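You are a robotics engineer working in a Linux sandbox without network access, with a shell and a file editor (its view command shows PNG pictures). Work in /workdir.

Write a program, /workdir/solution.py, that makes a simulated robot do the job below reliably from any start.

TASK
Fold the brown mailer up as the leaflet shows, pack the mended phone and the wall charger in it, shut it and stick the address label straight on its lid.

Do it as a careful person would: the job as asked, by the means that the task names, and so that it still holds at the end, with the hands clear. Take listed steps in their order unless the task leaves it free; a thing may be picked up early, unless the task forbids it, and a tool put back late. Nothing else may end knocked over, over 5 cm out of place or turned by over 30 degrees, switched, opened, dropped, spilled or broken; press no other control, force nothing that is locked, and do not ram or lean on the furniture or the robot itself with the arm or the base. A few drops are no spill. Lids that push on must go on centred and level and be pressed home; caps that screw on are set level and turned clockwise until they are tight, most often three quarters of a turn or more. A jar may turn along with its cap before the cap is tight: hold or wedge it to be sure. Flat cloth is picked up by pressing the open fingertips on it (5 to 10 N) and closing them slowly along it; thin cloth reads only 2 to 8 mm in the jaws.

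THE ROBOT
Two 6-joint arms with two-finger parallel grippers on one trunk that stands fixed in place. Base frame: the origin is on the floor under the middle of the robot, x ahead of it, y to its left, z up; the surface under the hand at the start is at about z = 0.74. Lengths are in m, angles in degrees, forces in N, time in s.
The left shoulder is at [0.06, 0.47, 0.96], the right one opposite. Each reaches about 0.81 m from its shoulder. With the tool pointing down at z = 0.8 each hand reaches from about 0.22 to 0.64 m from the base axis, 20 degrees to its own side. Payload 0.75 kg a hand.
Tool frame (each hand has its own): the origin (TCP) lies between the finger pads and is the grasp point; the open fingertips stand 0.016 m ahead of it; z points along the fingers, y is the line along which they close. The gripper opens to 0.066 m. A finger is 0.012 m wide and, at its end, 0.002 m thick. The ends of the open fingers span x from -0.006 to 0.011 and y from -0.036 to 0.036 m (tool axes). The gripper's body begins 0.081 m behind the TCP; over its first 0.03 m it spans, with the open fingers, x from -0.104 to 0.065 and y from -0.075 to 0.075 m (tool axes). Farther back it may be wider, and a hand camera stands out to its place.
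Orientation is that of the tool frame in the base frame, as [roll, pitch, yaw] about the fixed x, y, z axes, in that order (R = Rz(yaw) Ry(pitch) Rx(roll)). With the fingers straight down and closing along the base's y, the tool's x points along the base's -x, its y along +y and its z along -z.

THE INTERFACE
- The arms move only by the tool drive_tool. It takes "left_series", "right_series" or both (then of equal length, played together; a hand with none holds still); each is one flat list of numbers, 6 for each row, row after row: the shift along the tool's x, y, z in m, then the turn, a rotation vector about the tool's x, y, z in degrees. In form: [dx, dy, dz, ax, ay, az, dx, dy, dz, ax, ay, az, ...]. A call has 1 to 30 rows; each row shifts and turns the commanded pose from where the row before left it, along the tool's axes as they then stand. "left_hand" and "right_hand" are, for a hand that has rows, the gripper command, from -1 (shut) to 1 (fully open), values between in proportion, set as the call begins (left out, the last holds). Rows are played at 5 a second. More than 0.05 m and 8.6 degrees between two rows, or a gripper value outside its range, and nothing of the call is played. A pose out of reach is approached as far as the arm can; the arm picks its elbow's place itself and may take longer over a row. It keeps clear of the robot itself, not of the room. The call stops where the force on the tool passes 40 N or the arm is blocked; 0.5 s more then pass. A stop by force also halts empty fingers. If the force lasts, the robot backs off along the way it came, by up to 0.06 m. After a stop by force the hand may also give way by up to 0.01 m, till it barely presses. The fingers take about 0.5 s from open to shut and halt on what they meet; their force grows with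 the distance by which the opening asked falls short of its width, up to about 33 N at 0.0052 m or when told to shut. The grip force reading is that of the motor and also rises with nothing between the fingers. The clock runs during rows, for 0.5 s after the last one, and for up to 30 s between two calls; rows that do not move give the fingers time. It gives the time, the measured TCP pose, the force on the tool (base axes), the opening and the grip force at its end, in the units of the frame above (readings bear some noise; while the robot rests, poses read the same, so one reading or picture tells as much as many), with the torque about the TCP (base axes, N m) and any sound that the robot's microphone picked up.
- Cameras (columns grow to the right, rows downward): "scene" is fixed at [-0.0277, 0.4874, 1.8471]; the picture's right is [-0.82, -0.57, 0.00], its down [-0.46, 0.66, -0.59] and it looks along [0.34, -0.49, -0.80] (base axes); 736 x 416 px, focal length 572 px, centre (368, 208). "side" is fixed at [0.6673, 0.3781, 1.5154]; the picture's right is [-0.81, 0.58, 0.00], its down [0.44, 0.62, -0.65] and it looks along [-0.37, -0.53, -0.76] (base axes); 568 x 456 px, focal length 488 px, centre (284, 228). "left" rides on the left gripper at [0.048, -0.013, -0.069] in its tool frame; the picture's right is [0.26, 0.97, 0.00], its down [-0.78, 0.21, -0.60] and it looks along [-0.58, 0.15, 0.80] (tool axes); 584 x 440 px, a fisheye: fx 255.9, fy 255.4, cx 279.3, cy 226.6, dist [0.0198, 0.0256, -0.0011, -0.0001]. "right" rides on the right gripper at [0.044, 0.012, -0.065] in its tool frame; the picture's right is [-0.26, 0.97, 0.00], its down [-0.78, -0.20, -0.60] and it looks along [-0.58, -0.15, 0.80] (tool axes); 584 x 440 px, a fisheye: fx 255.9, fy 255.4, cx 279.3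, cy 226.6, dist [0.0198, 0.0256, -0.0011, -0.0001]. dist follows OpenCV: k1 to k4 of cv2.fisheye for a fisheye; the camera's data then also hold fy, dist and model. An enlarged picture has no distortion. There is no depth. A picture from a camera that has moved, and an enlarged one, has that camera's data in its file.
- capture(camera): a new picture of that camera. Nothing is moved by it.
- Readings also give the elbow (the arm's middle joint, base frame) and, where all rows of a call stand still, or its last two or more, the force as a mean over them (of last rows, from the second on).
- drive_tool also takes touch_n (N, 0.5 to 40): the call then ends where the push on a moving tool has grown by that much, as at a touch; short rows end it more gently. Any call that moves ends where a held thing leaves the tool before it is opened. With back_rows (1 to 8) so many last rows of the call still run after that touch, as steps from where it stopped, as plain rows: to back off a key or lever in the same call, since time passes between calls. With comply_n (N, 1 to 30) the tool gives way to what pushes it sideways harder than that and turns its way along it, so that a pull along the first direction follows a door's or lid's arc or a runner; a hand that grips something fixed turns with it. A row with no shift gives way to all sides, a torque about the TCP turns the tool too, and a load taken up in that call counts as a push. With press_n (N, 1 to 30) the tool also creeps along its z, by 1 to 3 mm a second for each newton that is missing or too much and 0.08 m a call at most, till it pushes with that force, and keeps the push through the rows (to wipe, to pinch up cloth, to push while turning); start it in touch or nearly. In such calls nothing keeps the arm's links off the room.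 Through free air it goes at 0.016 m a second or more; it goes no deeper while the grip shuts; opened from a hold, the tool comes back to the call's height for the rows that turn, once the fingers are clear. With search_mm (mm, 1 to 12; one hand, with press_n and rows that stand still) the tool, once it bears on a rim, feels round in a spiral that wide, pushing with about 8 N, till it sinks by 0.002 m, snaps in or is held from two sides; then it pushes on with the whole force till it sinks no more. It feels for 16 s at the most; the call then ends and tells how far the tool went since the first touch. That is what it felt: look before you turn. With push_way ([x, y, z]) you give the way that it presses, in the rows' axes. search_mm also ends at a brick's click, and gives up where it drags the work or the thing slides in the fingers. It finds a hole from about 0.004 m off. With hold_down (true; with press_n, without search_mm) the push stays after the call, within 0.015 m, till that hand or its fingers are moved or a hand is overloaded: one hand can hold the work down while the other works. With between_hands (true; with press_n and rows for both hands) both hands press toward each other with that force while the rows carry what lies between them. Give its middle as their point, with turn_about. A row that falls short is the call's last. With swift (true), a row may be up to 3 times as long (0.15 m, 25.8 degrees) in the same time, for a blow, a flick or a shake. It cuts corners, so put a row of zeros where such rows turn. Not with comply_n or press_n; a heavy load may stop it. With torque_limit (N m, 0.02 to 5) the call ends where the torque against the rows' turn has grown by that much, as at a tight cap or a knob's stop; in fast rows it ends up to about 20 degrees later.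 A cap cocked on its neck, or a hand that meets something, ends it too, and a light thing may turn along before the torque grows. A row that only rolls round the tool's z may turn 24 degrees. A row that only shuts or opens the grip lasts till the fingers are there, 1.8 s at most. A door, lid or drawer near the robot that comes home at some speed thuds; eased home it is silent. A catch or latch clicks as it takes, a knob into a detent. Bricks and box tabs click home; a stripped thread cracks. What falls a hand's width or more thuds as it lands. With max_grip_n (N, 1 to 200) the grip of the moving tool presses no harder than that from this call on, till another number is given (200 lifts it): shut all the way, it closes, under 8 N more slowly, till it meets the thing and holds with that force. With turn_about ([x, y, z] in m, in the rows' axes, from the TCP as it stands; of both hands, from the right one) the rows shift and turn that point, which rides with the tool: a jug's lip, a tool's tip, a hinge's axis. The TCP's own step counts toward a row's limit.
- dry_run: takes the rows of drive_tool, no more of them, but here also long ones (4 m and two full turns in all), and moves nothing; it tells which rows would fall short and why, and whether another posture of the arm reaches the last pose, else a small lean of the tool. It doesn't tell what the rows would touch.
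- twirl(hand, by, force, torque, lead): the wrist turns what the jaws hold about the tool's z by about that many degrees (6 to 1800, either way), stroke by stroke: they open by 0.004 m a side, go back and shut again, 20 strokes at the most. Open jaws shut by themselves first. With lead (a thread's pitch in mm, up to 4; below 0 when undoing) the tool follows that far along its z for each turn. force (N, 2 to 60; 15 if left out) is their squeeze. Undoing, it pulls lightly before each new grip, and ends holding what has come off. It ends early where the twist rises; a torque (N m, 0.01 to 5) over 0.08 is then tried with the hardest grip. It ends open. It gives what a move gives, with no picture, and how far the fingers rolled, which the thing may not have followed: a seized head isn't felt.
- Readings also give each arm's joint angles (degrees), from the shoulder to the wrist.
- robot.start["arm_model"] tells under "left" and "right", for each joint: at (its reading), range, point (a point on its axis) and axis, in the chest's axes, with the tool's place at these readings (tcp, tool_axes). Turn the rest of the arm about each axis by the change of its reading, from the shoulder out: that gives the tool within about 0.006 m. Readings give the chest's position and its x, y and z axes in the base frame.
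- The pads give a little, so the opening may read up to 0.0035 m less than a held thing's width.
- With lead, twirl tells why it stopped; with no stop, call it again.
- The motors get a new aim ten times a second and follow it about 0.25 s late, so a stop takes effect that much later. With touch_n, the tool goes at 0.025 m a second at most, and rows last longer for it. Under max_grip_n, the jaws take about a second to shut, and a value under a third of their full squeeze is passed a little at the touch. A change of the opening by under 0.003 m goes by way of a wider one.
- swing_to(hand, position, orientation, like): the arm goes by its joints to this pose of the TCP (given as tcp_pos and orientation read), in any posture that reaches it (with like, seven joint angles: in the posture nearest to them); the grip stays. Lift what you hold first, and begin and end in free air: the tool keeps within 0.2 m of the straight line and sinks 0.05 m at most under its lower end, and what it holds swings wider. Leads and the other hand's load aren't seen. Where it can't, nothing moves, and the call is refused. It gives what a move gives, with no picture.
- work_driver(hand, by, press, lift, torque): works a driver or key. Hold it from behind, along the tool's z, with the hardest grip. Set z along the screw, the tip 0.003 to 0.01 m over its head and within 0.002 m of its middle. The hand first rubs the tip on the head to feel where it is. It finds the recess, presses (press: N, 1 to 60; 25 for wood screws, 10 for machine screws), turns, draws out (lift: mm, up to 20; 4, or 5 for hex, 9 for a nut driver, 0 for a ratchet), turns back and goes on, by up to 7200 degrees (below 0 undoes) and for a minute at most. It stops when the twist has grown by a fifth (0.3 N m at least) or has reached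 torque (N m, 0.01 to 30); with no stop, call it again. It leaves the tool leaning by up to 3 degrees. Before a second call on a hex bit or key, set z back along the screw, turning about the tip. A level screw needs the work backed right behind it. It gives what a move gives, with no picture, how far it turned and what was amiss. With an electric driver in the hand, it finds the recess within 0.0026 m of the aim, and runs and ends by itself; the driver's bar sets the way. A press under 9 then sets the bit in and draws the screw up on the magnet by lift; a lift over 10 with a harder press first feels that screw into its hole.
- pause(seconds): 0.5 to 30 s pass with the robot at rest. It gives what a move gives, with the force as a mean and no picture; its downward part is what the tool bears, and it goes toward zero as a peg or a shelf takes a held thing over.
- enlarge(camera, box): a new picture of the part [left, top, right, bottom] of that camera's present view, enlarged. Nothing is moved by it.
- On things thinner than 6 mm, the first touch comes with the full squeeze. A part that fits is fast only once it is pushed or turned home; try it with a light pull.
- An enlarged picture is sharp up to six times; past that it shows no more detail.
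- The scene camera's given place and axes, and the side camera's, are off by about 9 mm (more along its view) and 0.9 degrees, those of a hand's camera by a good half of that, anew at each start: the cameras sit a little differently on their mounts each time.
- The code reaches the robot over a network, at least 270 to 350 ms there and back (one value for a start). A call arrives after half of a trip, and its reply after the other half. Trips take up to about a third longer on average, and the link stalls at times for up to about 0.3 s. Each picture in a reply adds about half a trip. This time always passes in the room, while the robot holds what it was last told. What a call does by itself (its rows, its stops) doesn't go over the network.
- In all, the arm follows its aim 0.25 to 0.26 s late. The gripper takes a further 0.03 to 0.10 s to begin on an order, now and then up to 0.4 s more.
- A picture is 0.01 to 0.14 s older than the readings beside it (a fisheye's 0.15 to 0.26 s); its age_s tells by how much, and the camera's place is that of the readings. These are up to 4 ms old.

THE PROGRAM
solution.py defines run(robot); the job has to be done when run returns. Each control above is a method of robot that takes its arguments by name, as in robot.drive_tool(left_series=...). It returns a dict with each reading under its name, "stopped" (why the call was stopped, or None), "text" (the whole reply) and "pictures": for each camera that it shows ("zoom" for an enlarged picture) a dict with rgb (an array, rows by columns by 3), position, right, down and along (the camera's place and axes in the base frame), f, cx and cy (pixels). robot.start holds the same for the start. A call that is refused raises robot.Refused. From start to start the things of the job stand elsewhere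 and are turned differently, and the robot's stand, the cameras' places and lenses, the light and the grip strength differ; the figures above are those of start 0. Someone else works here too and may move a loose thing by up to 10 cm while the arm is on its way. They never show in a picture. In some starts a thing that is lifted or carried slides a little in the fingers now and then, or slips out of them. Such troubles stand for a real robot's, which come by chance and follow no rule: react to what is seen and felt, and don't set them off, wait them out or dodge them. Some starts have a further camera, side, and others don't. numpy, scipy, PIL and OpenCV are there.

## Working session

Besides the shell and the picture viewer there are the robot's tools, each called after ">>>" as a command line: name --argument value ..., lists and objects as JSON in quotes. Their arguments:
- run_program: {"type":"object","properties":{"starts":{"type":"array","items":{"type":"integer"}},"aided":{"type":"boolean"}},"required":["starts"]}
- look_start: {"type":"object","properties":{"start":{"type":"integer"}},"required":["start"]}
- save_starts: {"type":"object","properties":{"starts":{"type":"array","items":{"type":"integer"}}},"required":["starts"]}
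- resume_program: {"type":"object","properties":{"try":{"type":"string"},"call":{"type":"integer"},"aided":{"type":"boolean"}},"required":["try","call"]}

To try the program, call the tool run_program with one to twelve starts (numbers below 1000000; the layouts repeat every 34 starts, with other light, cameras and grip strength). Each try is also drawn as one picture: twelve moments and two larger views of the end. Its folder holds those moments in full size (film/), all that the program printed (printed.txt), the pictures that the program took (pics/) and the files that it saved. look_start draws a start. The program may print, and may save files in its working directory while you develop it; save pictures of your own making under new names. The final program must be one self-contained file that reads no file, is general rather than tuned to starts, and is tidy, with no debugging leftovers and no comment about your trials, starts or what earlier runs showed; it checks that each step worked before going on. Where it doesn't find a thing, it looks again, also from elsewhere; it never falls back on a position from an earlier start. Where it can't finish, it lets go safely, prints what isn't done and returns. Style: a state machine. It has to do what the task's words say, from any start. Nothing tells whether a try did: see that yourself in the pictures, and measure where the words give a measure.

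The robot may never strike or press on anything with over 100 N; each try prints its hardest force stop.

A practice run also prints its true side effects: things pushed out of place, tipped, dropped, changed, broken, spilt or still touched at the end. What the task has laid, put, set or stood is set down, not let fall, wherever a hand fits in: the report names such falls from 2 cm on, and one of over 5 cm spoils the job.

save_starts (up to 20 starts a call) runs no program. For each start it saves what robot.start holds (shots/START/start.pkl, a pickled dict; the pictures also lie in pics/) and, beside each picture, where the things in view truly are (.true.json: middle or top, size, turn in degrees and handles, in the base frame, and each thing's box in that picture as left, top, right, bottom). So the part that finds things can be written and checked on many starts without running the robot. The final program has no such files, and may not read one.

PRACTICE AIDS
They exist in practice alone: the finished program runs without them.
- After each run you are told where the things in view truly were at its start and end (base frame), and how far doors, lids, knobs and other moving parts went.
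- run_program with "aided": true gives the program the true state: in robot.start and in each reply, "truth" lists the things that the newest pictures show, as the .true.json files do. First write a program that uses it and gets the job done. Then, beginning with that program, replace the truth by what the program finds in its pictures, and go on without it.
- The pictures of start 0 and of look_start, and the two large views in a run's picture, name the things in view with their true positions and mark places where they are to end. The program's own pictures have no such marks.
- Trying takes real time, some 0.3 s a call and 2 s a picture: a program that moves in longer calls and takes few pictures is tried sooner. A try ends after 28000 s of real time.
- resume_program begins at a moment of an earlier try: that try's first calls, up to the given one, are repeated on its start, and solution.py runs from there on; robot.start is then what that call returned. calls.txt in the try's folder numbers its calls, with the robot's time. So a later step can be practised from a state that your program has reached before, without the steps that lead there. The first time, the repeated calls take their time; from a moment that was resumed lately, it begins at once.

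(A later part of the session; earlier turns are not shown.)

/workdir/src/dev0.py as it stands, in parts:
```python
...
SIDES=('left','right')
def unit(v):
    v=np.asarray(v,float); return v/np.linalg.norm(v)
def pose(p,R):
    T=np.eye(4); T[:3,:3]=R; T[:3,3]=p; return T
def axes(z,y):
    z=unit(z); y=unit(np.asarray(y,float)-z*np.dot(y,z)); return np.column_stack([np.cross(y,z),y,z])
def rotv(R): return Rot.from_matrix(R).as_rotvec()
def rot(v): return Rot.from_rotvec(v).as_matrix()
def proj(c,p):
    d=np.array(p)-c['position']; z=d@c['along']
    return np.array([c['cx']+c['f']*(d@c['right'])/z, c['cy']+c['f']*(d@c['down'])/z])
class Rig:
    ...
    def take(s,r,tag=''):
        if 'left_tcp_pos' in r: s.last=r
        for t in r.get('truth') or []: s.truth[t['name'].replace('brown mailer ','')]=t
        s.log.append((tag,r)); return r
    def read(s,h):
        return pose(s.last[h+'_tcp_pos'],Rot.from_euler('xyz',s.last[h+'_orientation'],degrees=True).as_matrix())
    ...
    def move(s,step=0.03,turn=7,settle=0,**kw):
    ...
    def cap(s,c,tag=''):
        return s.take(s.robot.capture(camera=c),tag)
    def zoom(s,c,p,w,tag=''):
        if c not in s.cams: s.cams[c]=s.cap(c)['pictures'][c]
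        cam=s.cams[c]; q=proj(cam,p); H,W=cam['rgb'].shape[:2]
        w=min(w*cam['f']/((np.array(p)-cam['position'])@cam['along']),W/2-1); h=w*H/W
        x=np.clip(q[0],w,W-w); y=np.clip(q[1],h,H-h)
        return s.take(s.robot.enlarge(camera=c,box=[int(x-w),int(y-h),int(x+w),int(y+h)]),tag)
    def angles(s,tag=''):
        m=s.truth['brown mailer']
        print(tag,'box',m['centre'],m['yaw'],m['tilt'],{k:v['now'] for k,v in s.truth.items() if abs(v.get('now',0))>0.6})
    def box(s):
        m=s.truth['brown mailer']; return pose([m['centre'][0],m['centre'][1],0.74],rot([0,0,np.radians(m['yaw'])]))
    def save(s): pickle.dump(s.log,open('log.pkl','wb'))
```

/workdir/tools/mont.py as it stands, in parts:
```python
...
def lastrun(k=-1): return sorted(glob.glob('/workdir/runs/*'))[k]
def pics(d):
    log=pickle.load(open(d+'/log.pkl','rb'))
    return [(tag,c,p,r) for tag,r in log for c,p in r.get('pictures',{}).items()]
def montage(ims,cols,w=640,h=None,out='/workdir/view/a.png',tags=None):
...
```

View /workdir/view/a.png

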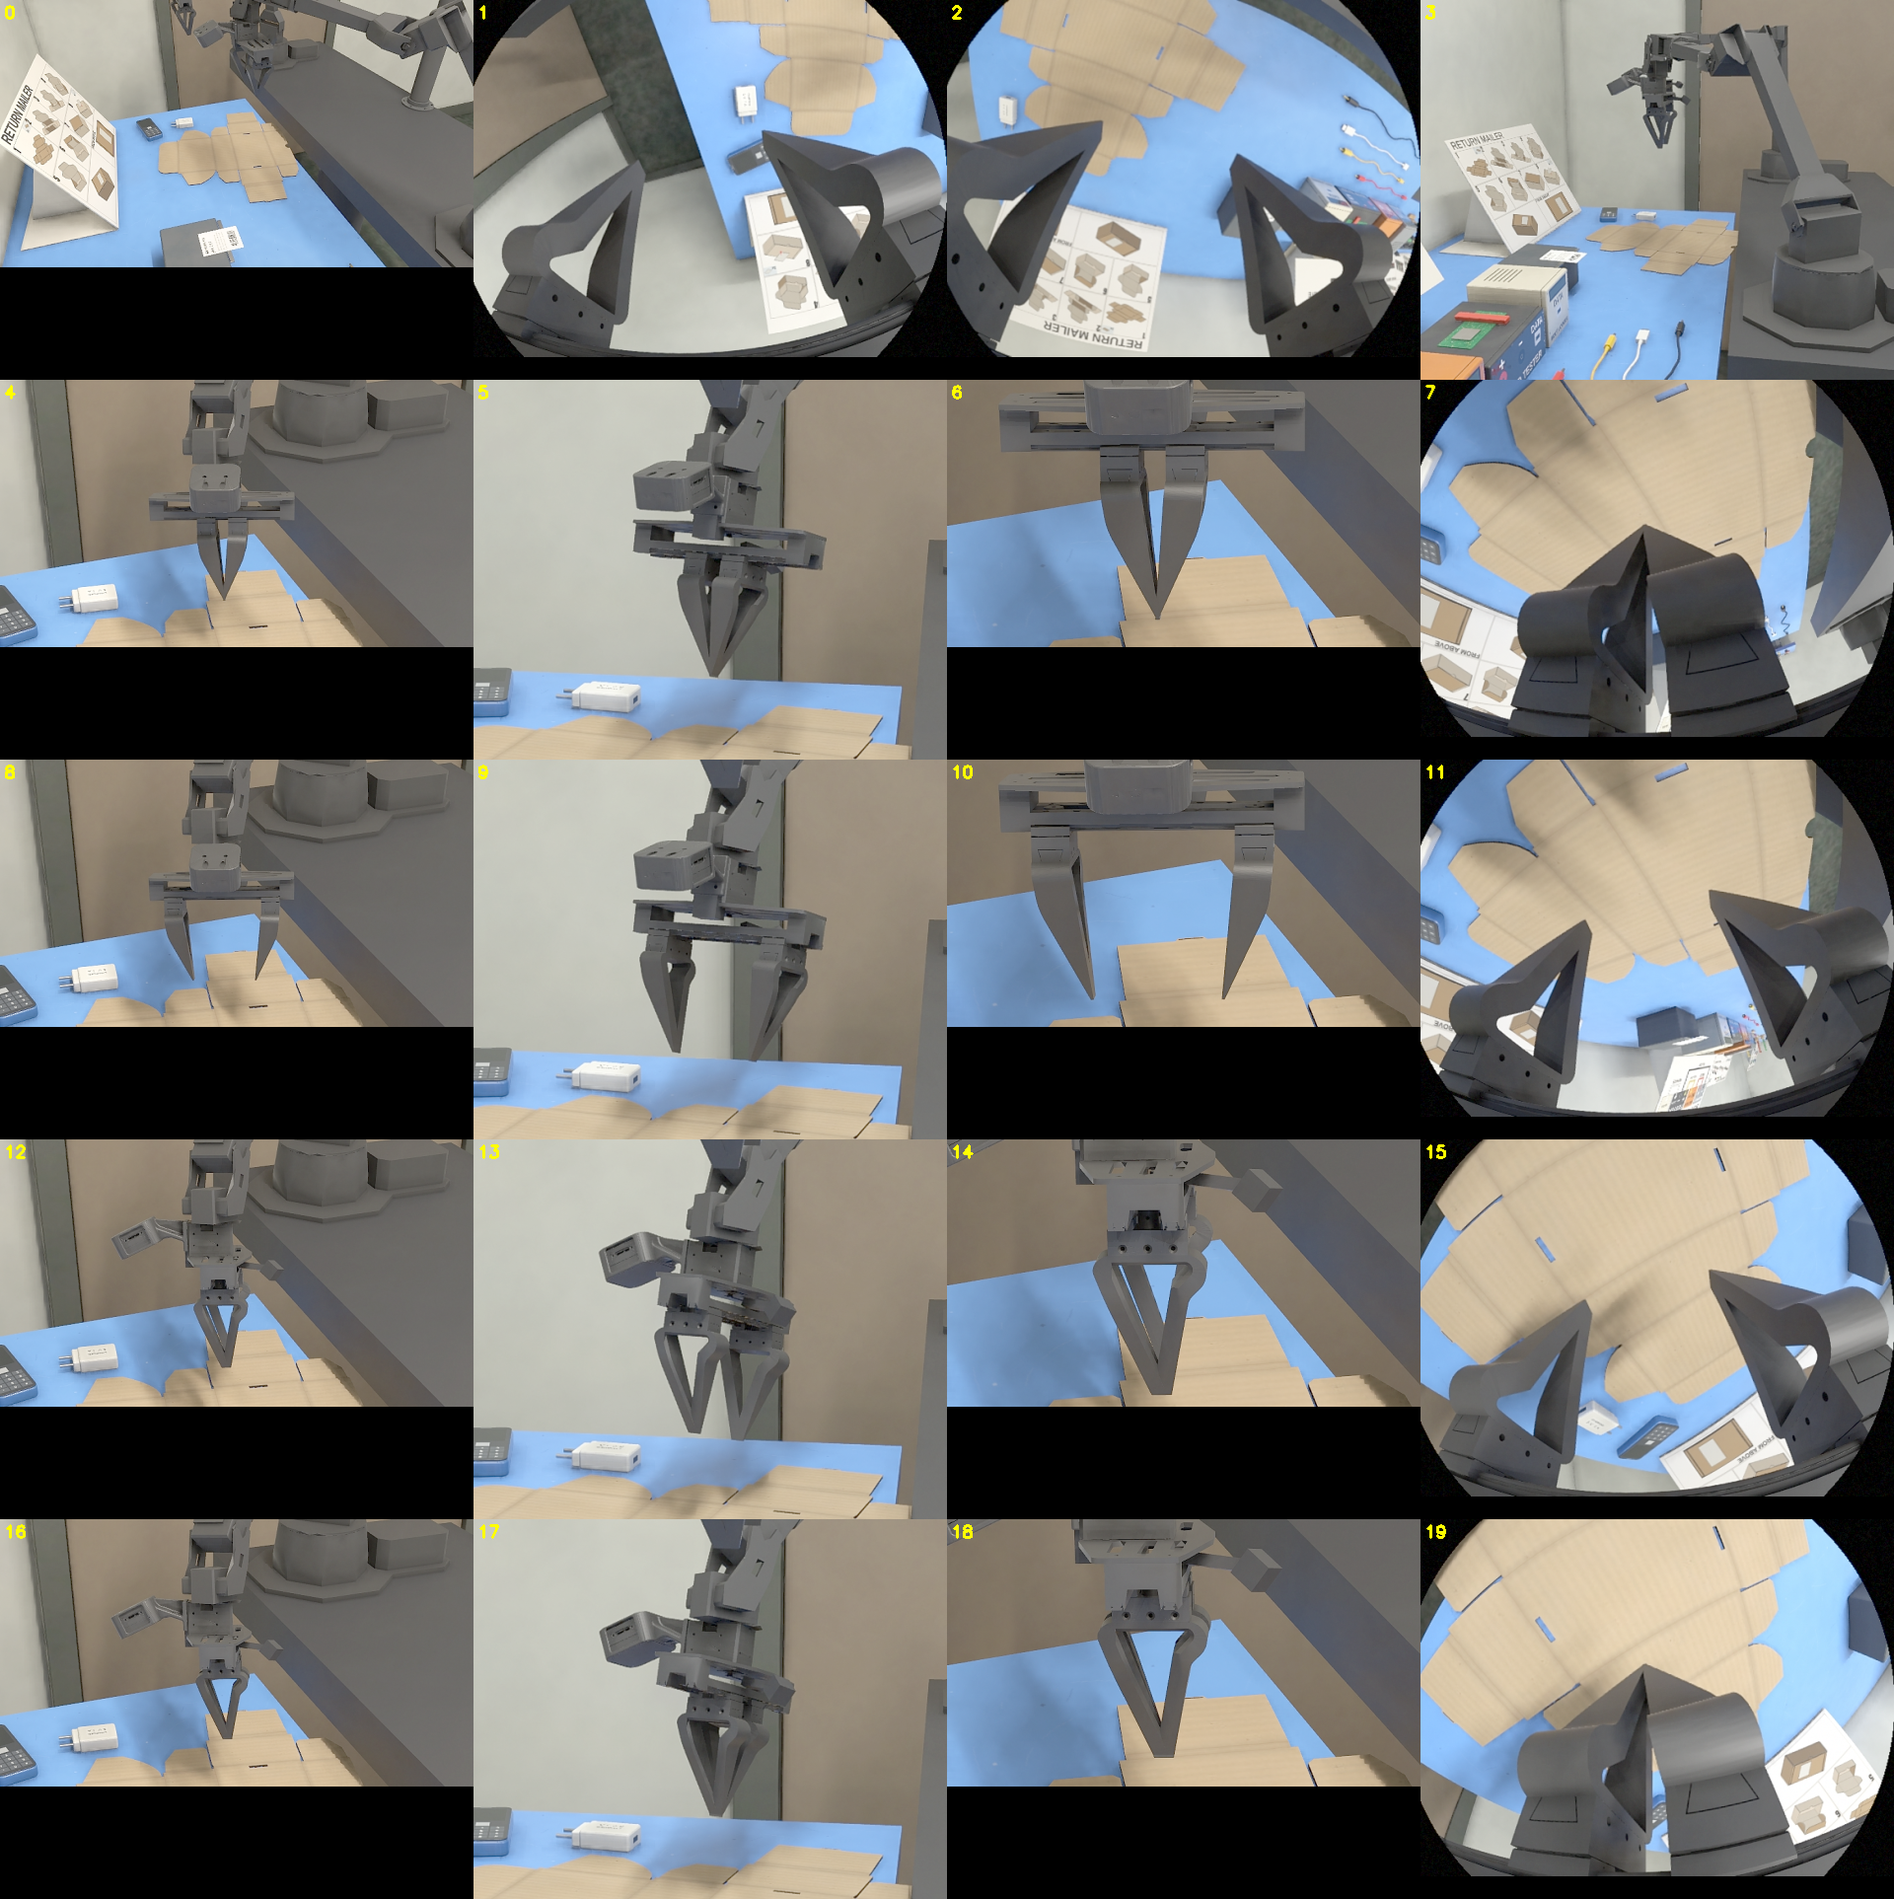

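```bash
cd /workdir; python3 - <<'E'
import sys; sys.path.insert(0,'tools'); from mont import *
from scipy.spatial.transform import Rotation as Rot
d=lastrun(); log=pickle.load(open(d+'/log.pkl','rb'))
P=[];last=None
for tag,r in log:
    if 'right_tcp_pos' in r: last=r
    for c,p in r.get('pictures',{}).items(): P.append((p,last))
outs=[]
for k,ax in ((4,1),(16,0)):
    S=3000
    U,V=np.meshgrid(np.arange(-.13,.10,1/S),np.arange(-.24,.04,1/S))
    res=np.zeros(U.shape+(3,),np.uint8)
    for j in (k,k+2):
        c,r=P[j]; R=Rot.from_euler('xyz',r['right_orientation'],degrees=True).as_matrix()
        X=np.array(r['right_tcp_pos'])+U[...,None]*R[:,ax]+V[...,None]*R[:,2]
        dd=X-c['position']; z=dd@c['along']
        x=(c['cx']+c['f']*(dd@c['right'])/z).astype('f4'); y=(c['cy']+c['f']*(dd@c['down'])/z).astype('f4')
        im=cv2.remap((255*(c['rgb']/255)**.5).astype('u1'),x,y,cv2.INTER_CUBIC); h,w=c['rgb'].shape[:2]
        ok=(x>2)&(y>2)&(x<w-3)&(y<h-3); res[ok]=im[ok]
    v=np.array(r['right_tcp_pos'])-c['position']; print(R.T@v/np.linalg.norm(v))
    for u in np.arange(-.12,.1,.02): 
        X=int((u+.13)*S); res[::4,X]=(255,0,0); cv2.putText(res,f'{u*1000:.0f}',(X,12),0,.45,(255,0,0))
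    for u in np.arange(-.22,.04,.02): 
        X=int((u+.24)*S); res[X,::4]=(255,0,0); cv2.putText(res,f'{u*1000:.0f}',(0,X),0,.45,(255,0,0))
    outs.append(res)
cv2.imwrite('view/a.png',np.hstack(outs)[:,:,::-1])
E
```

```text
[0.97679644 0.00202035 0.21416028]
[ 0.00351121 -0.97731763  0.21174969]
```

View /workdir/view/a.png

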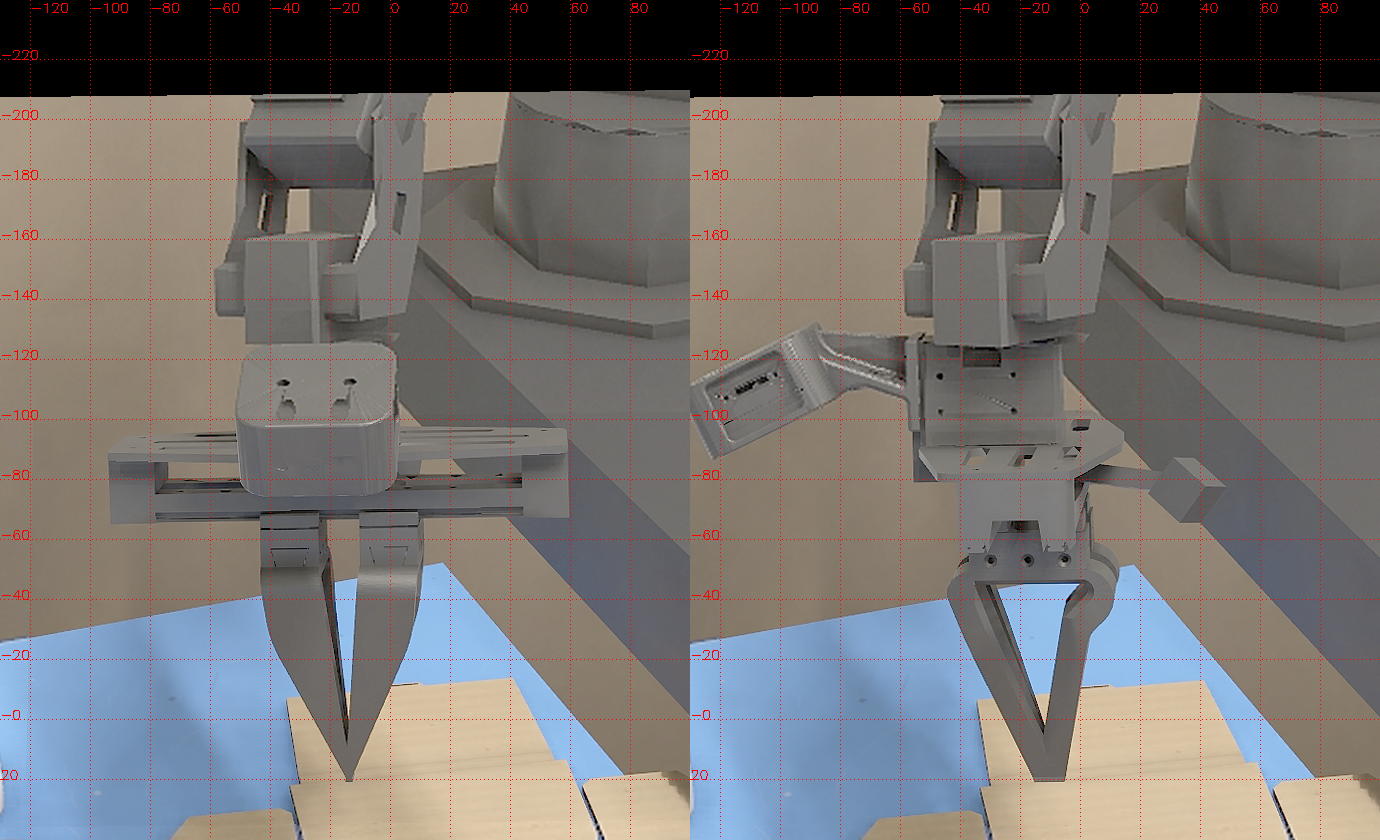

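```bash
cd /workdir
cat >> src/dev0.py <<'E'
import builtins
_out=[]
def print(*a): _out.append(' '.join(str(x) for x in a))
def flush(): open('out.txt','w').write('\n'.join(_out)+'\n')
def tipped(B,tip,z,y):
    """TCP pose for shut fingertips at tip (mm, box frame)."""
    R=B[:3,:3]@axes(z,y); p=B[:3,:3]@(np.array(tip,float)/1000)+B[:3,3]
    return pose(p-R@np.array([0.002,0,0.016]),R)
def tipof(B,T): return np.round((B[:3,:3].T@(T[:3,3]+T[:3,:3]@np.array([0.002,0,0.016])-B[:3,3]))*1000,1)
def run(robot):
    g=Rig(robot)
    try: main(g,robot)
    finally: g.save(); flush()
E
cat > exp/e2.py <<'E'
def main(g,robot):
    B=g.box()
    def st(tag,h='right'):
        print(tag,h,'cmd',tipof(B,g.cmd[h]),'read',tipof(B,g.read(h)),'F',np.round(B[:3,:3].T@g.last[h+'_force'],1)); g.angles('    ')
    zl=[0.7,0,-1]; zr=[-0.5,0,-1]
    L=lambda p: tipped(B,p,zl,[0,1,0])
    Rr=lambda p,z=zr: tipped(B,p,z,[-1,0,0])
    g.move(left=L([-50,0,80]),right=Rr([230,0,60]),left_hand=-1,right_hand=-1); g.cap('scene'); st('above','left'); st('above')
    g.move(left=L([-50,0,10]),right=Rr([230,0,10]),step=.02)
    for z in (5,0,-5,-10,-15):
        g.move(left=L([-50,0,z]),right=Rr([230,0,max(z,-5)])); st('down','left'); st('down')
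    g.cap('right','down'); g.cap('left','down')
    for u in (220,215,210,205,200):
        g.move(right=Rr([u,0,-4])); st('in')
    g.zoom('scene',B[:3,:3]@[.2,0,.02]+B[:3,3],0.1,'in'); g.cap('right','in')
    for a in (3,6,10,20,30,45,60,75,90):
        r=112; t=np.radians(a)
        g.move(right=Rr([88+r*np.cos(t),0,-2+r*np.sin(t)]),step=.005); st('arc %d'%a)
        if a in (10,30,60,90): g.zoom('scene',B[:3,:3]@[.15,0,.05]+B[:3,3],0.2,'arc%d'%a)
    g.move(right=Rr([230,0,150])); st('off'); g.zoom('scene',B[:3,:3]@[.15,0,.05]+B[:3,3],0.2,'off')
    for i in range(2):
        g.take(robot.pause(seconds=3)); st('wait')
    r=g.move(right=Rr([250,100,30])); r=g.move(right=Rr([250,100,-20]),touch_n=4,step=.005); print(r['text'][:300]); st('touch')
    r=g.move(right=g.cmd['right']); st('after')
    r=g.move(right=Rr([250,100,20])); st('after')
E
cat src/dev0.py exp/e2.py > solution.py; cat > tools/o.sh <<'E'
d=$(ls -d /workdir/runs/* | tail -1); echo $d; cat $d/out.txt; tail -5 $d/printed.txt
E
```

```text
(no output)
```

>>> run_program --starts '[12]' --aided true

```text
start 12: the program ran to its end; ended at 51 s after 38 calls; force stops 0; side effects: rp mailer is still touched; picture: runs/006_start12/film.png
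truly, at the start (base frame, m): brown mailer middle [0.332, -0.066, 0.741], turned -85.0 degrees; mended phone middle [0.288, -0.341, 0.748], turned -37.0 degrees; brown mailer inside top [0.336, -0.066, 0.743], turned -85.0 degrees; wall charger middle [0.555, -0.262, 0.749], turned -54.0 degrees; address label middle [0.515, 0.187, 0.815], turned -56.0 degrees; brown mailer left outer wall middle [0.321, 0.051, 0.741], turned to -0.0 degrees (shut 90.0, open 0.0); brown mailer left wall top middle [0.318, 0.084, 0.741], turned to -0.0 degrees (shut 90.0, open 0.0); brown mailer left back ear middle [0.401, 0.048, 0.741], turned to 0.0 degrees (shut 90.0, open 0.0); brown mailer left inner wall middle [0.315, 0.116, 0.741], turned to -0.0 degrees (shut 90.0, open 0.0); brown mailer left front ear middle [0.243, 0.034, 0.741], turned to -0.0 degrees (shut 90.0, open 0.0); brown mailer left lid wing middle [0.483, 0.046, 0.741], turned to 0.0 degrees (shut 90.0, open 0.0); brown mailer back wall middle [0.412, -0.059, 0.741], turned to -0.0 degrees (shut 90.0, open 0.0); brown mailer front wall middle [0.251, -0.073, 0.741], turned to 0.0 degrees (shut 90.0, open 0.0); brown mailer right inner wall middle [0.348, -0.248, 0.741], turned to -0.0 degrees (shut 90.0, open 0.0); brown mailer right wall top middle [0.345, -0.217, 0.741], turned to -0.0 degrees (shut 90.0, open 0.0); brown mailer right outer wall middle [0.342, -0.184, 0.741], turned to -0.0 degrees (shut 90.0, open 0.0)
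truly, at the end (base frame, m): brown mailer middle [0.338, -0.075, 0.741], turned -84.0 degrees; mended phone middle [0.288, -0.341, 0.748], turned -37.0 degrees; brown mailer inside top [0.342, -0.075, 0.743], turned -84.0 degrees; wall charger middle [0.555, -0.262, 0.749], turned -54.0 degrees; address label middle [0.515, 0.187, 0.815], turned -56.0 degrees; brown mailer left outer wall middle [0.326, 0.042, 0.742], turned to 0.1 degrees (shut 90.0, open 0.0); brown mailer left wall top middle [0.323, 0.075, 0.742], turned to -0.0 degrees (shut 90.0, open 0.0); brown mailer left back ear middle [0.407, 0.039, 0.742], turned to 0.0 degrees (shut 90.0, open 0.0); brown mailer left front ear middle [0.248, 0.024, 0.742], turned to 0.0 degrees (shut 90.0, open 0.0); brown mailer front wall middle [0.258, -0.083, 0.742], turned to 0.1 degrees (shut 90.0, open 0.0); brown mailer back wall middle [0.419, -0.067, 0.742], turned to 0.0 degrees (shut 90.0, open 0.0); brown mailer left inner wall middle [0.32, 0.106, 0.742], turned to -0.0 degrees (shut 90.0, open 0.0); brown mailer right inner wall middle [0.356, -0.257, 0.742], turned to 0.0 degrees (shut 90.0, open 0.0); brown mailer right wall top middle [0.353, -0.226, 0.742], turned to -0.1 degrees (shut 90.0, open 0.0); brown mailer right back ear middle [0.428, -0.175, 0.742], turned to 0.0 degrees (shut 90.0, open 0.0); brown mailer right lid wing middle [0.508, -0.158, 0.742], turned to -0.0 degrees (shut 90.0, open 0.0)
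truly, parts that move: brown mailer left outer wall turns from 90 (shut) to 0 (open) degrees: -0 at the start, -0 to 0.2 on the way, 0.1 at the end; brown mailer left wall top turns from 90 (shut) to 0 (open) degrees: -0 at the start, -0 to -0 on the way, -0 at the end; brown mailer left back ear turns from 90 (shut) to 0 (open) degrees: 0 at the start, 0 to 0 on the way, 0 at the end; brown mailer left inner wall turns from 90 (shut) to 0 (open) degrees: -0 at the start, -0 to -0 on the way, -0 at the end; brown mailer left front ear turns from 90 (shut) to 0 (open) degrees: -0 at the start, -0 to -0 on the way, 0 at the end; brown mailer left lid wing turns from 90 (shut) to 0 (open) degrees: 0 at the start, 0 to 0 on the way, 0 at the end; brown mailer back wall turns from 90 (shut) to 0 (open) degrees: -0 at the start, -0 to -0 on the way, 0 at the end; brown mailer front wall turns from 90 (shut) to 0 (open) degrees: 0 at the start, 0 to 0.1 on the way, 0.1 at the end
```

```bash
cd /workdir; sh tools/o.sh; python3 tools/mont.py - 4: 3 600
```

```text
/workdir/runs/006_start12
above left cmd [-50.   0.  80.] read [-47.9  -0.2  85.8] F [ 0.4 -0.6  2.6]
     box [0.332, -0.066, 0.741] -85.0 0 {}
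above right cmd [230.  -0.  60.] read [226.4   4.3  65. ] F [-1.   1.4  3.1]
     box [0.332, -0.066, 0.741] -85.0 0 {}
down left cmd [-50.   0.   5.] read [-47.5  -0.6  12.3] F [-1.3 -1.3  4.3]
     box [0.332, -0.066, 0.741] -85.0 0 {}
down right cmd [230.  -0.   5.] read [226.4   3.2   9.3] F [-0.5 -0.5  3.5]
     box [0.332, -0.066, 0.741] -85.0 0 {}
down left cmd [-50.   0.   0.] read [-47.7  -0.6   8. ] F [-4.8 -2.8  7.1]
     box [0.332, -0.067, 0.741] -85.0 0 {}
down right cmd [230.  -0.   0.] read [226.3   2.7   4.7] F [0.5 0.2 3.5]
     box [0.332, -0.067, 0.741] -85.0 0 {}
down left cmd [-50.   0.  -5.] read [-45.7   0.2   7.6] F [-7.8 -4.5 12.7]
     box [0.333, -0.068, 0.741] -85.0 0 {}
down right cmd [230.  -0.  -5.] read [226.6   1.5  -1.3] F [-0.1 -1.1  3.8]
     box [0.333, -0.068, 0.741] -85.0 0 {}
down left cmd [-50.   0. -10.] read [-43.    1.5   7.7] F [-9.  -5.  15.9]
     box [0.334, -0.071, 0.741] -85.0 0 {}
down right cmd [230.  -0.  -5.] read [226.7   1.5  -1.4] F [ 0.1 -1.3  3.4]
     box [0.334, -0.071, 0.741] -85.0 0 {}
down left cmd [-50.   0. -15.] read [-40.6   2.7   7.7] F [-10.2  -4.9  20.2]
     box [0.335, -0.073, 0.741] -85.0 0 {}
down right cmd [230.  -0.  -5.] read [226.7   1.5  -1.5] F [-0.1 -0.6  5. ]
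     box [0.335, -0.073, 0.741] -85.0 0 {}
in right cmd [220.  -0.  -4.] read [223.2   1.6  -1.6] F [ 3.7 -1.9  5.1]
     box [0.336, -0.074, 0.741] -85.0 0 {}
in right cmd [215.  -0.  -4.] read [223.1   1.9  -1.8] F [ 8.8 -5.9  7.6]
     box [0.336, -0.074, 0.741] -85.0 0 {}
in right cmd [210.  -0.  -4.] read [222.9   2.4  -2.3] F [13.7 -9.2 12.8]
     box [0.336, -0.074, 0.741] -85.0 0 {}
in right cmd [205.  -0.  -4.] read [222.9   3.3  -2.2] F [16.6 -9.3 13.6]
     box [0.336, -0.074, 0.741] -85.0 0 {}
in right cmd [200.  -0.  -4.] read [197.6  -1.4  -1.2] F [ 2.4 -5.1  3.4]
     box [0.337, -0.074, 0.741] -84.0 0 {}
arc 3 right cmd [199.8   0.    3.9] read [198.5  -2.7   0.4] F [-0.3  0.3 -6.5]
     box [0.337, -0.074, 0.741] -84.0 0 {}
arc 6 right cmd [199.4  -0.    9.7] read [198.   -1.7   6.8] F [ 0.1  1.3 -6. ]
     box [0.337, -0.074, 0.741] -84.0 0 {}
arc 10 right cmd [198.3   0.   17.4] read [197.8  -0.7  14.3] F [ 0.9  1.2 -6.6]
     box [0.337, -0.074, 0.741] -84.0 0 {}
arc 20 right cmd [193.2   0.   36.3] read [193.9  -1.7  32.1] F [ 0.2  1.  -5.7]
     box [0.337, -0.074, 0.741] -84.0 0 {}
arc 30 right cmd [185.   0.  54.] read [186.2  -3.4  49.9] F [ 0.1 -0.9 -4.8]
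     box [0.337, -0.074, 0.741] -84.0 0 {}
arc 45 right cmd [167.2  -0.   77.2] read [168.9  -3.5  72.3] F [ 0.7 -0.3 -4.8]
     box [0.337, -0.074, 0.741] -84.0 0 {}
arc 60 right cmd [144.   0.  95.] read [146.5  -2.5  88. ] F [ 0.3 -0.3 -5. ]
     box [0.337, -0.075, 0.741] -84.0 0 {}
arc 75 right cmd [117.   -0.  106.2] read [120.1  -2.3 100.5] F [ 1.  -0.3 -4.5]
     box [0.337, -0.075, 0.741] -84.0 0 {}
arc 90 right cmd [ 88.  -0. 110.] read [ 90.1  -0.7 111.1] F [ 3.7 -5.4  1.3]
     box [0.337, -0.075, 0.741] -84.0 0 {}
off right cmd [230.  -0. 150.] read [226.7   0.3 151.4] F [-1.9  7.2 -1. ]
     box [0.337, -0.075, 0.741] -84.0 0 {}
wait right cmd [230.  -0. 150.] read [227.2  -0.9 151.4] F [-2.1  7.2 -2.3]
     box [0.337, -0.075, 0.741] -84.0 0 {}
wait right cmd [230.  -0. 150.] read [227.4  -1.2 151.4] F [-1.8  4.8 -1.9]
     box [0.337, -0.075, 0.741] -84.0 0 {}
STOP stopped in row 10 (right hand): the force on the tool changed by as much as was asked; the commanded pose now lies on the row's line, as far along as the tool got
t: 48.9
left_tcp_pos: [0.3321, -0.0191, 0.7619]
left_orientation: [179.1, 37.4, 94.7]
left_force: [-0.9, 0.8, 2.8]
left_torque: [-0.05, 0.14, -0.05]
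left_finger_gap: 0.0
left_finger_force: 25.6
left_joint angles: [54.9, 42.5, 0.0, 94.7, 63.2, 19.2, -86.7]
left_elbow: [0.1995, 0.2667, 1.1409]
right_t
touch right cmd [250. 100. -20.] read [244.9  98.1  -5.3] F [-0.1 -3.2  1.1]
     box [0.338, -0.075, 0.741] -84.0 0 {}
after right cmd [250. 100. -20.] read [245.   98.1  -5.2] F [ 0.1 -4.3  1.3]
     box [0.338, -0.075, 0.741] -84.0 0 {}
after right cmd [250. 100.  20.] read [245.2  99.5  29.7] F [-0.9  6.9 -4.8]
     box [0.338, -0.075, 0.741] -84.0 0 {}
14
```

View /workdir/view/a.png

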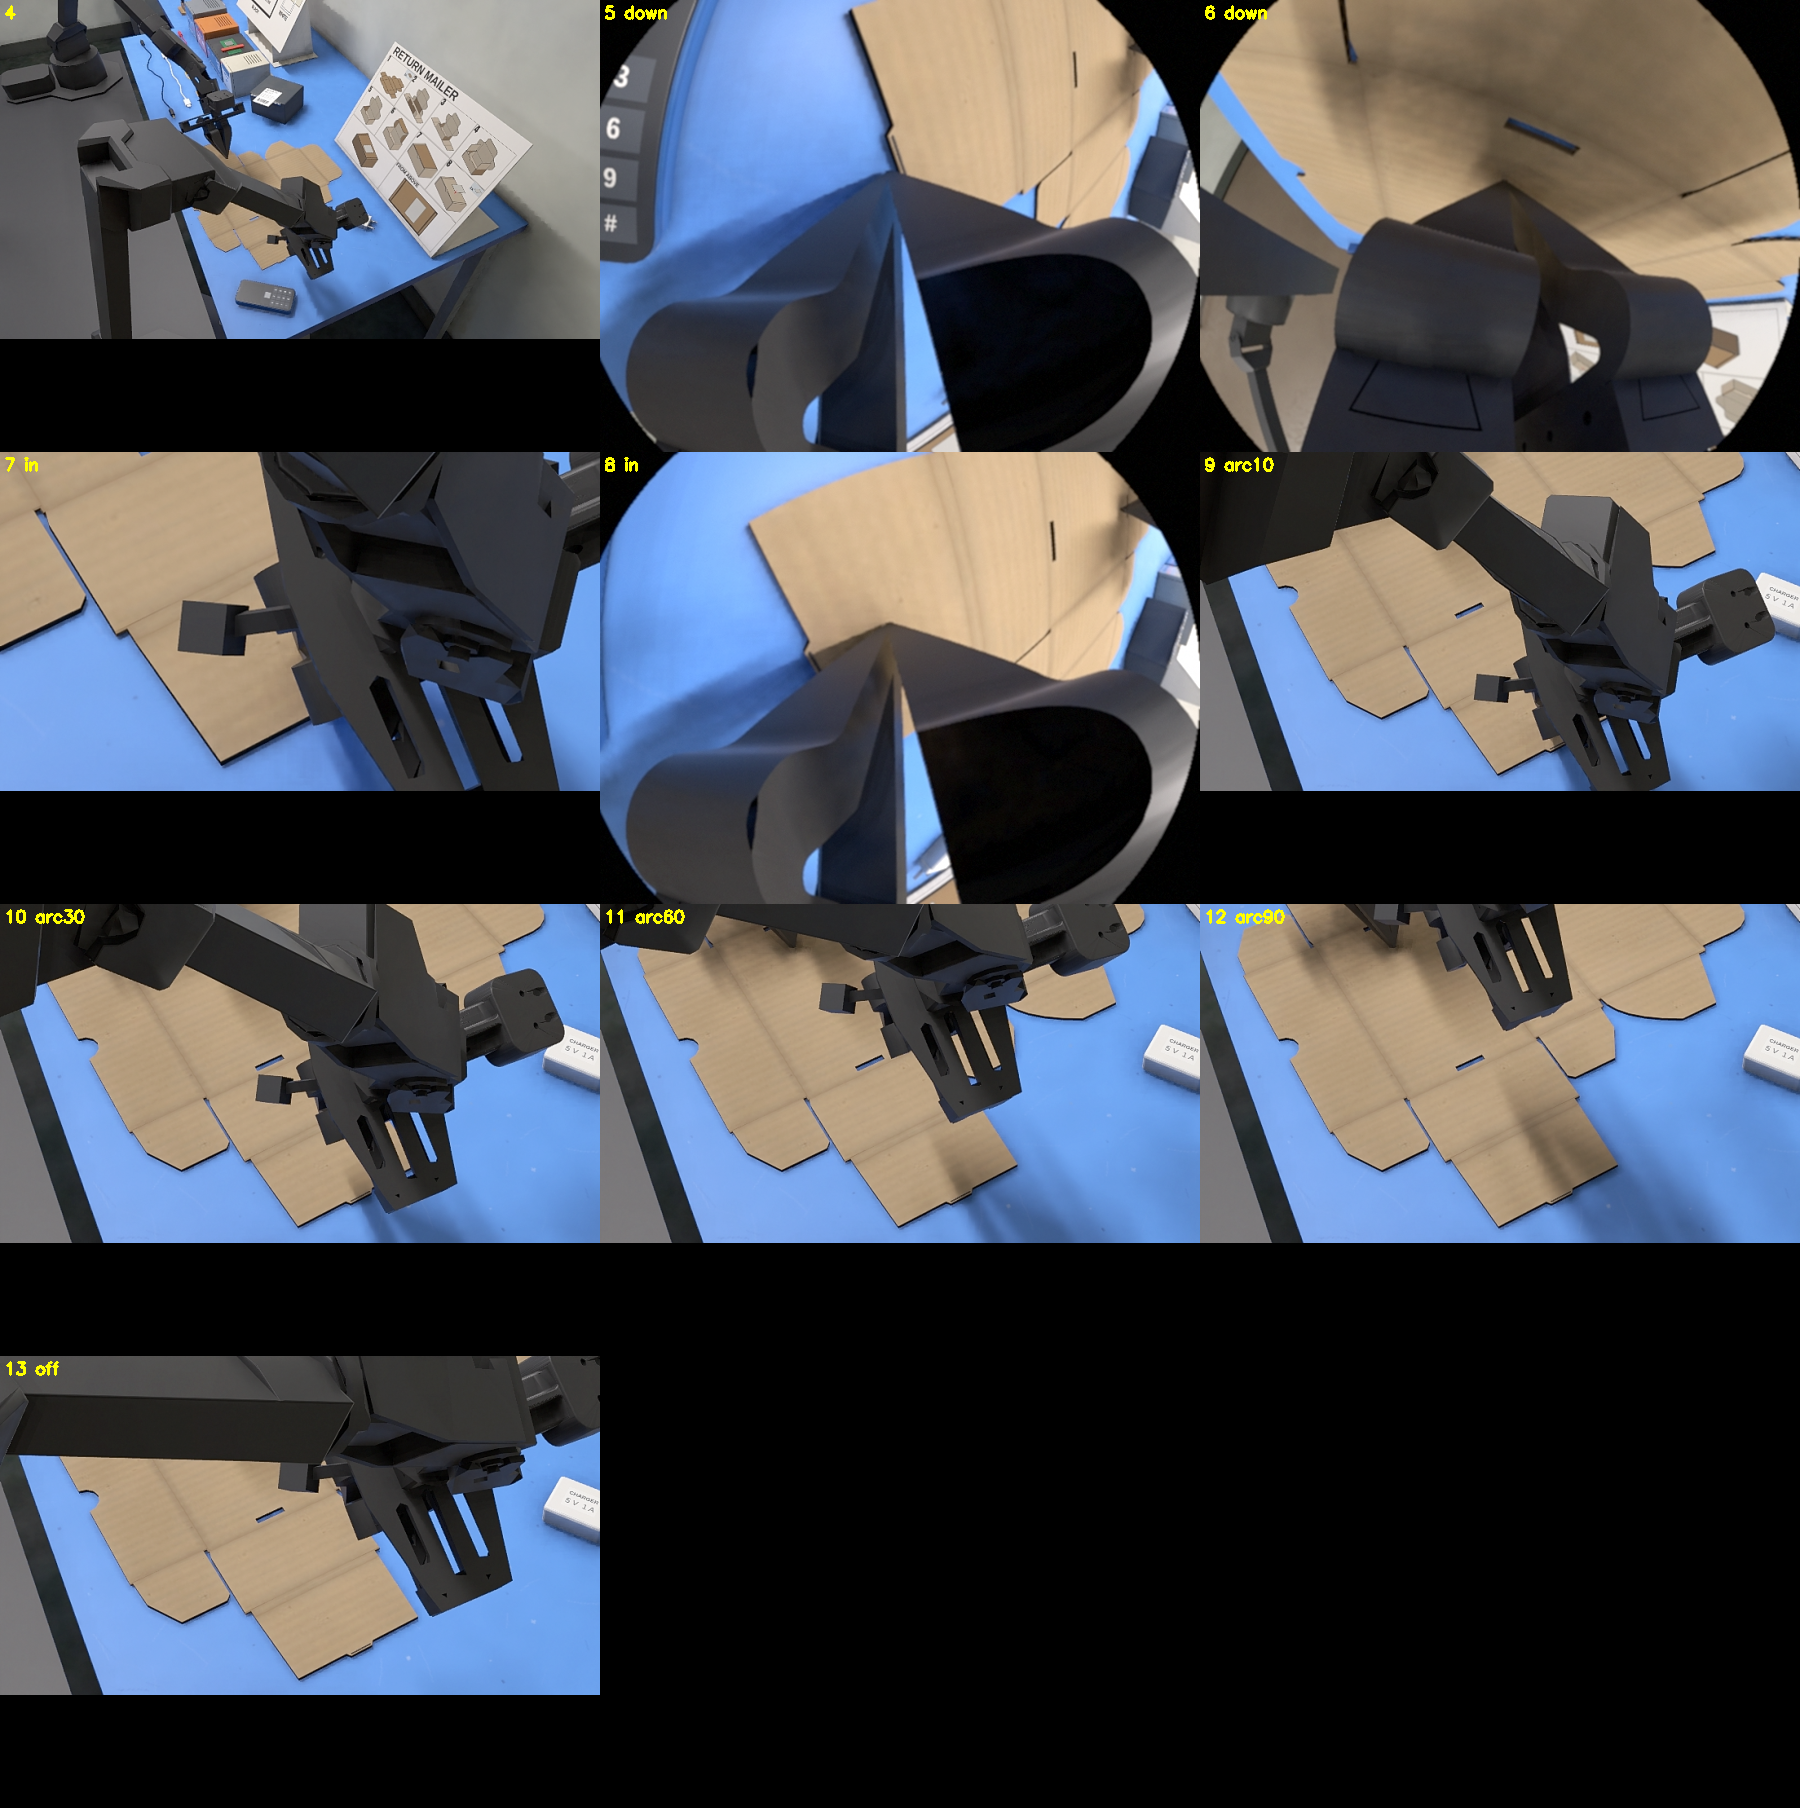

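```bash
cd /workdir; cat > src/kin0.py <<'E'
JOINTS=[0,1,3,4,5,6]
def skew(a): return np.array([[0,-a[2],a[1]],[a[2],0,-a[0]],[-a[1],a[0],0]])
class Chain:
    def __init__(s,m,chest):
        s.q0=np.radians(m['at'])[JOINTS]; s.lim=np.radians(m['range'])[JOINTS]
        s.pt=np.array(m['point'])[JOINTS]+chest; s.ax=np.array([unit(m['axis'][j]) for j in JOINTS])
        u,_,v=np.linalg.svd(np.array(m['tool_axes']).T); s.T0=pose(np.array(m['tcp'])+chest,u@v)
        s.K=[skew(a) for a in s.ax]; s.K2=[k@k for k in s.K]
    def fk(s,q):
        R=np.eye(3); t=np.zeros(3); A=np.zeros((6,3)); P=np.zeros((6,3))
        for i in range(6):
            A[i]=R@s.ax[i]; P[i]=R@s.pt[i]+t; d=q[i]-s.q0[i]
            R=R@(np.eye(3)+np.sin(d)*s.K[i]+(1-np.cos(d))*s.K2[i]); t=P[i]-R@s.pt[i]
        T=pose(t,R)@s.T0
        return T,np.vstack([np.cross(A,T[:3,3]-P).T,A.T]),P
    def ik(s,T,q,n=40):
        q=q.copy()
        for _ in range(n):
            F,J,_p=s.fk(q); e=np.r_[T[:3,3]-F[:3,3],rotv(T[:3,:3]@F[:3,:3].T)]
            if np.abs(e).max()<1e-5: break
            d=np.linalg.solve(J.T@J+1e-5*np.eye(6),J.T@e); q=np.clip(q+d/max(1,np.abs(d).max()/0.3),s.lim[:,0],s.lim[:,1])
        return q,np.linalg.norm(e[:3])+0.1*np.linalg.norm(e[3:])
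E
python3 - <<'E'
exec(open('src/dev0.py').read().split('import builtins')[0]); exec(open('src/kin0.py').read())
class Fake:
    def __init__(s,log): s.log=log; s.start=log[0][1]; s.i=0; s.data=[]
    def __getattr__(s,n):
        def f(**k):
            s.i+=1; r=s.log[s.i][1]; s.data.append((n,k,r)); return r
        return f
rows={'left':[],'right':[]}
for d in ('005_start6','006_start12'):
    log=pickle.load(open(f'runs/{d}/log.pkl','rb')); fk=Fake(log)
    src=open(f'runs/{d}/solution.py').read(); ns={'print':lambda *a:None}; exec(src,ns); ns['Rig'].save=lambda s:None; ns['flush']=lambda:None
    ns['run'](fk)
    st=fk.start; rd=lambda r,h: pose(r[h+'_tcp_pos'],Rot.from_euler('xyz',r[h+'_orientation'],degrees=True).as_matrix())
    for h in SIDES:
        ch=Chain(st['arm_model'][h],np.array(st['chest position'])); C=rd(st,h)
        for n,k,r in fk.data:
            if r['stopped']: break
            for row in np.reshape(k.get(h+'_series',[]),(-1,6)): C=C@pose(row[:3],rot(np.radians(row[3:])))
            if h+'_series' not in k: continue
            q=np.radians(r[h+'_joint angles'])[JOINTS]; q1,_=ch.ik(rd(r,h),q); qc,_=ch.ik(C,q); T,J,_=ch.fk(q1)
            tau=J.T@np.r_[r[h+'_force'],r[h+'_torque']]
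            rows[h].append(np.r_[q1-qc,tau,q1-q])
for h in SIDES:
    a=np.array(rows[h]); print(h,len(a),'ik-read',np.degrees(a[:,12:]).mean(0),np.degrees(a[:,12:]).std(0))
    for j in range(6):
        k,b=np.polyfit(a[:,j],a[:,6+j],1); print(j,'k %.1f b %.2f res %.2f'%(k,b,np.std(a[:,6+j]-k*a[:,j]-b)),'dq pct',np.degrees(np.percentile(a[:,j],[0,10,50,90,100])).round(2),'tau',np.percentile(a[:,6+j],[0,10,50,90,100]).round(2))
E
```

```text
left 12 ik-read [-0.0083  0.0101 -0.0088  0.0527  0.0436 -0.0645] [0.0317 0.0398 0.0883 0.1169 0.0828 0.1218]
0 k 14.1 b 0.30 res 0.21 dq pct [-1.51 -0.24  0.14  0.21  0.22] tau [-0.3   0.07  0.31  0.56  0.6 ]
1 k 192.7 b -0.07 res 0.84 dq pct [-2.23 -1.75 -0.65  0.23  0.37] tau [-8.78 -6.38 -1.4   0.15  0.29]
2 k 0.5 b -1.19 res 0.78 dq pct [-0.16 -0.14  0.1   0.27  0.75] tau [-2.48 -2.12 -1.22 -0.33  0.06]
3 k -0.3 b 0.14 res 0.12 dq pct [-0.57 -0.39  0.33  0.52  1.09] tau [-0.15  0.06  0.14  0.24  0.34]
4 k 180.1 b 0.24 res 0.61 dq pct [-0.77 -0.34 -0.07  0.19  0.25] tau [-1.68 -1.45  0.16  1.08  1.15]
5 k -2.7 b 0.07 res 0.03 dq pct [-1.23 -0.26  0.06  0.59  0.8 ] tau [-0.    0.01  0.07  0.11  0.13]
right 52 ik-read [-0.0043 -0.0157 -0.0161  0.0101  0.0209 -0.0163] [0.0408 0.0419 0.0421 0.0609 0.0565 0.0628]
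0 k 56.4 b -0.01 res 0.25 dq pct [-3.26 -0.33 -0.14  0.29  0.51] tau [-3.58 -0.49 -0.06  0.33  0.67]
1 k 83.5 b 0.09 res 0.77 dq pct [-0.62 -0.46  0.05  0.64  0.88] tau [-1.85 -1.05  0.05  1.68  2.02]
2 k 182.0 b -0.42 res 1.09 dq pct [-0.75 -0.28  0.15  0.66  1.02] tau [-2.76 -2.4   0.11  2.09  3.65]
3 k -5.4 b -0.12 res 0.35 dq pct [-1.73 -0.35 -0.13  0.64  0.96] tau [-1.47 -0.37 -0.08  0.18  0.59]
4 k 30.6 b -0.20 res 0.80 dq pct [-0.38 -0.28  0.05  0.48  0.59] tau [-1.7  -1.34 -0.14  0.94  1.79]
5 k 4.2 b -0.02 res 0.07 dq pct [-1.21 -0.89 -0.16  0.42  1.68] tau [-0.19 -0.11 -0.06  0.08  0.16]
```

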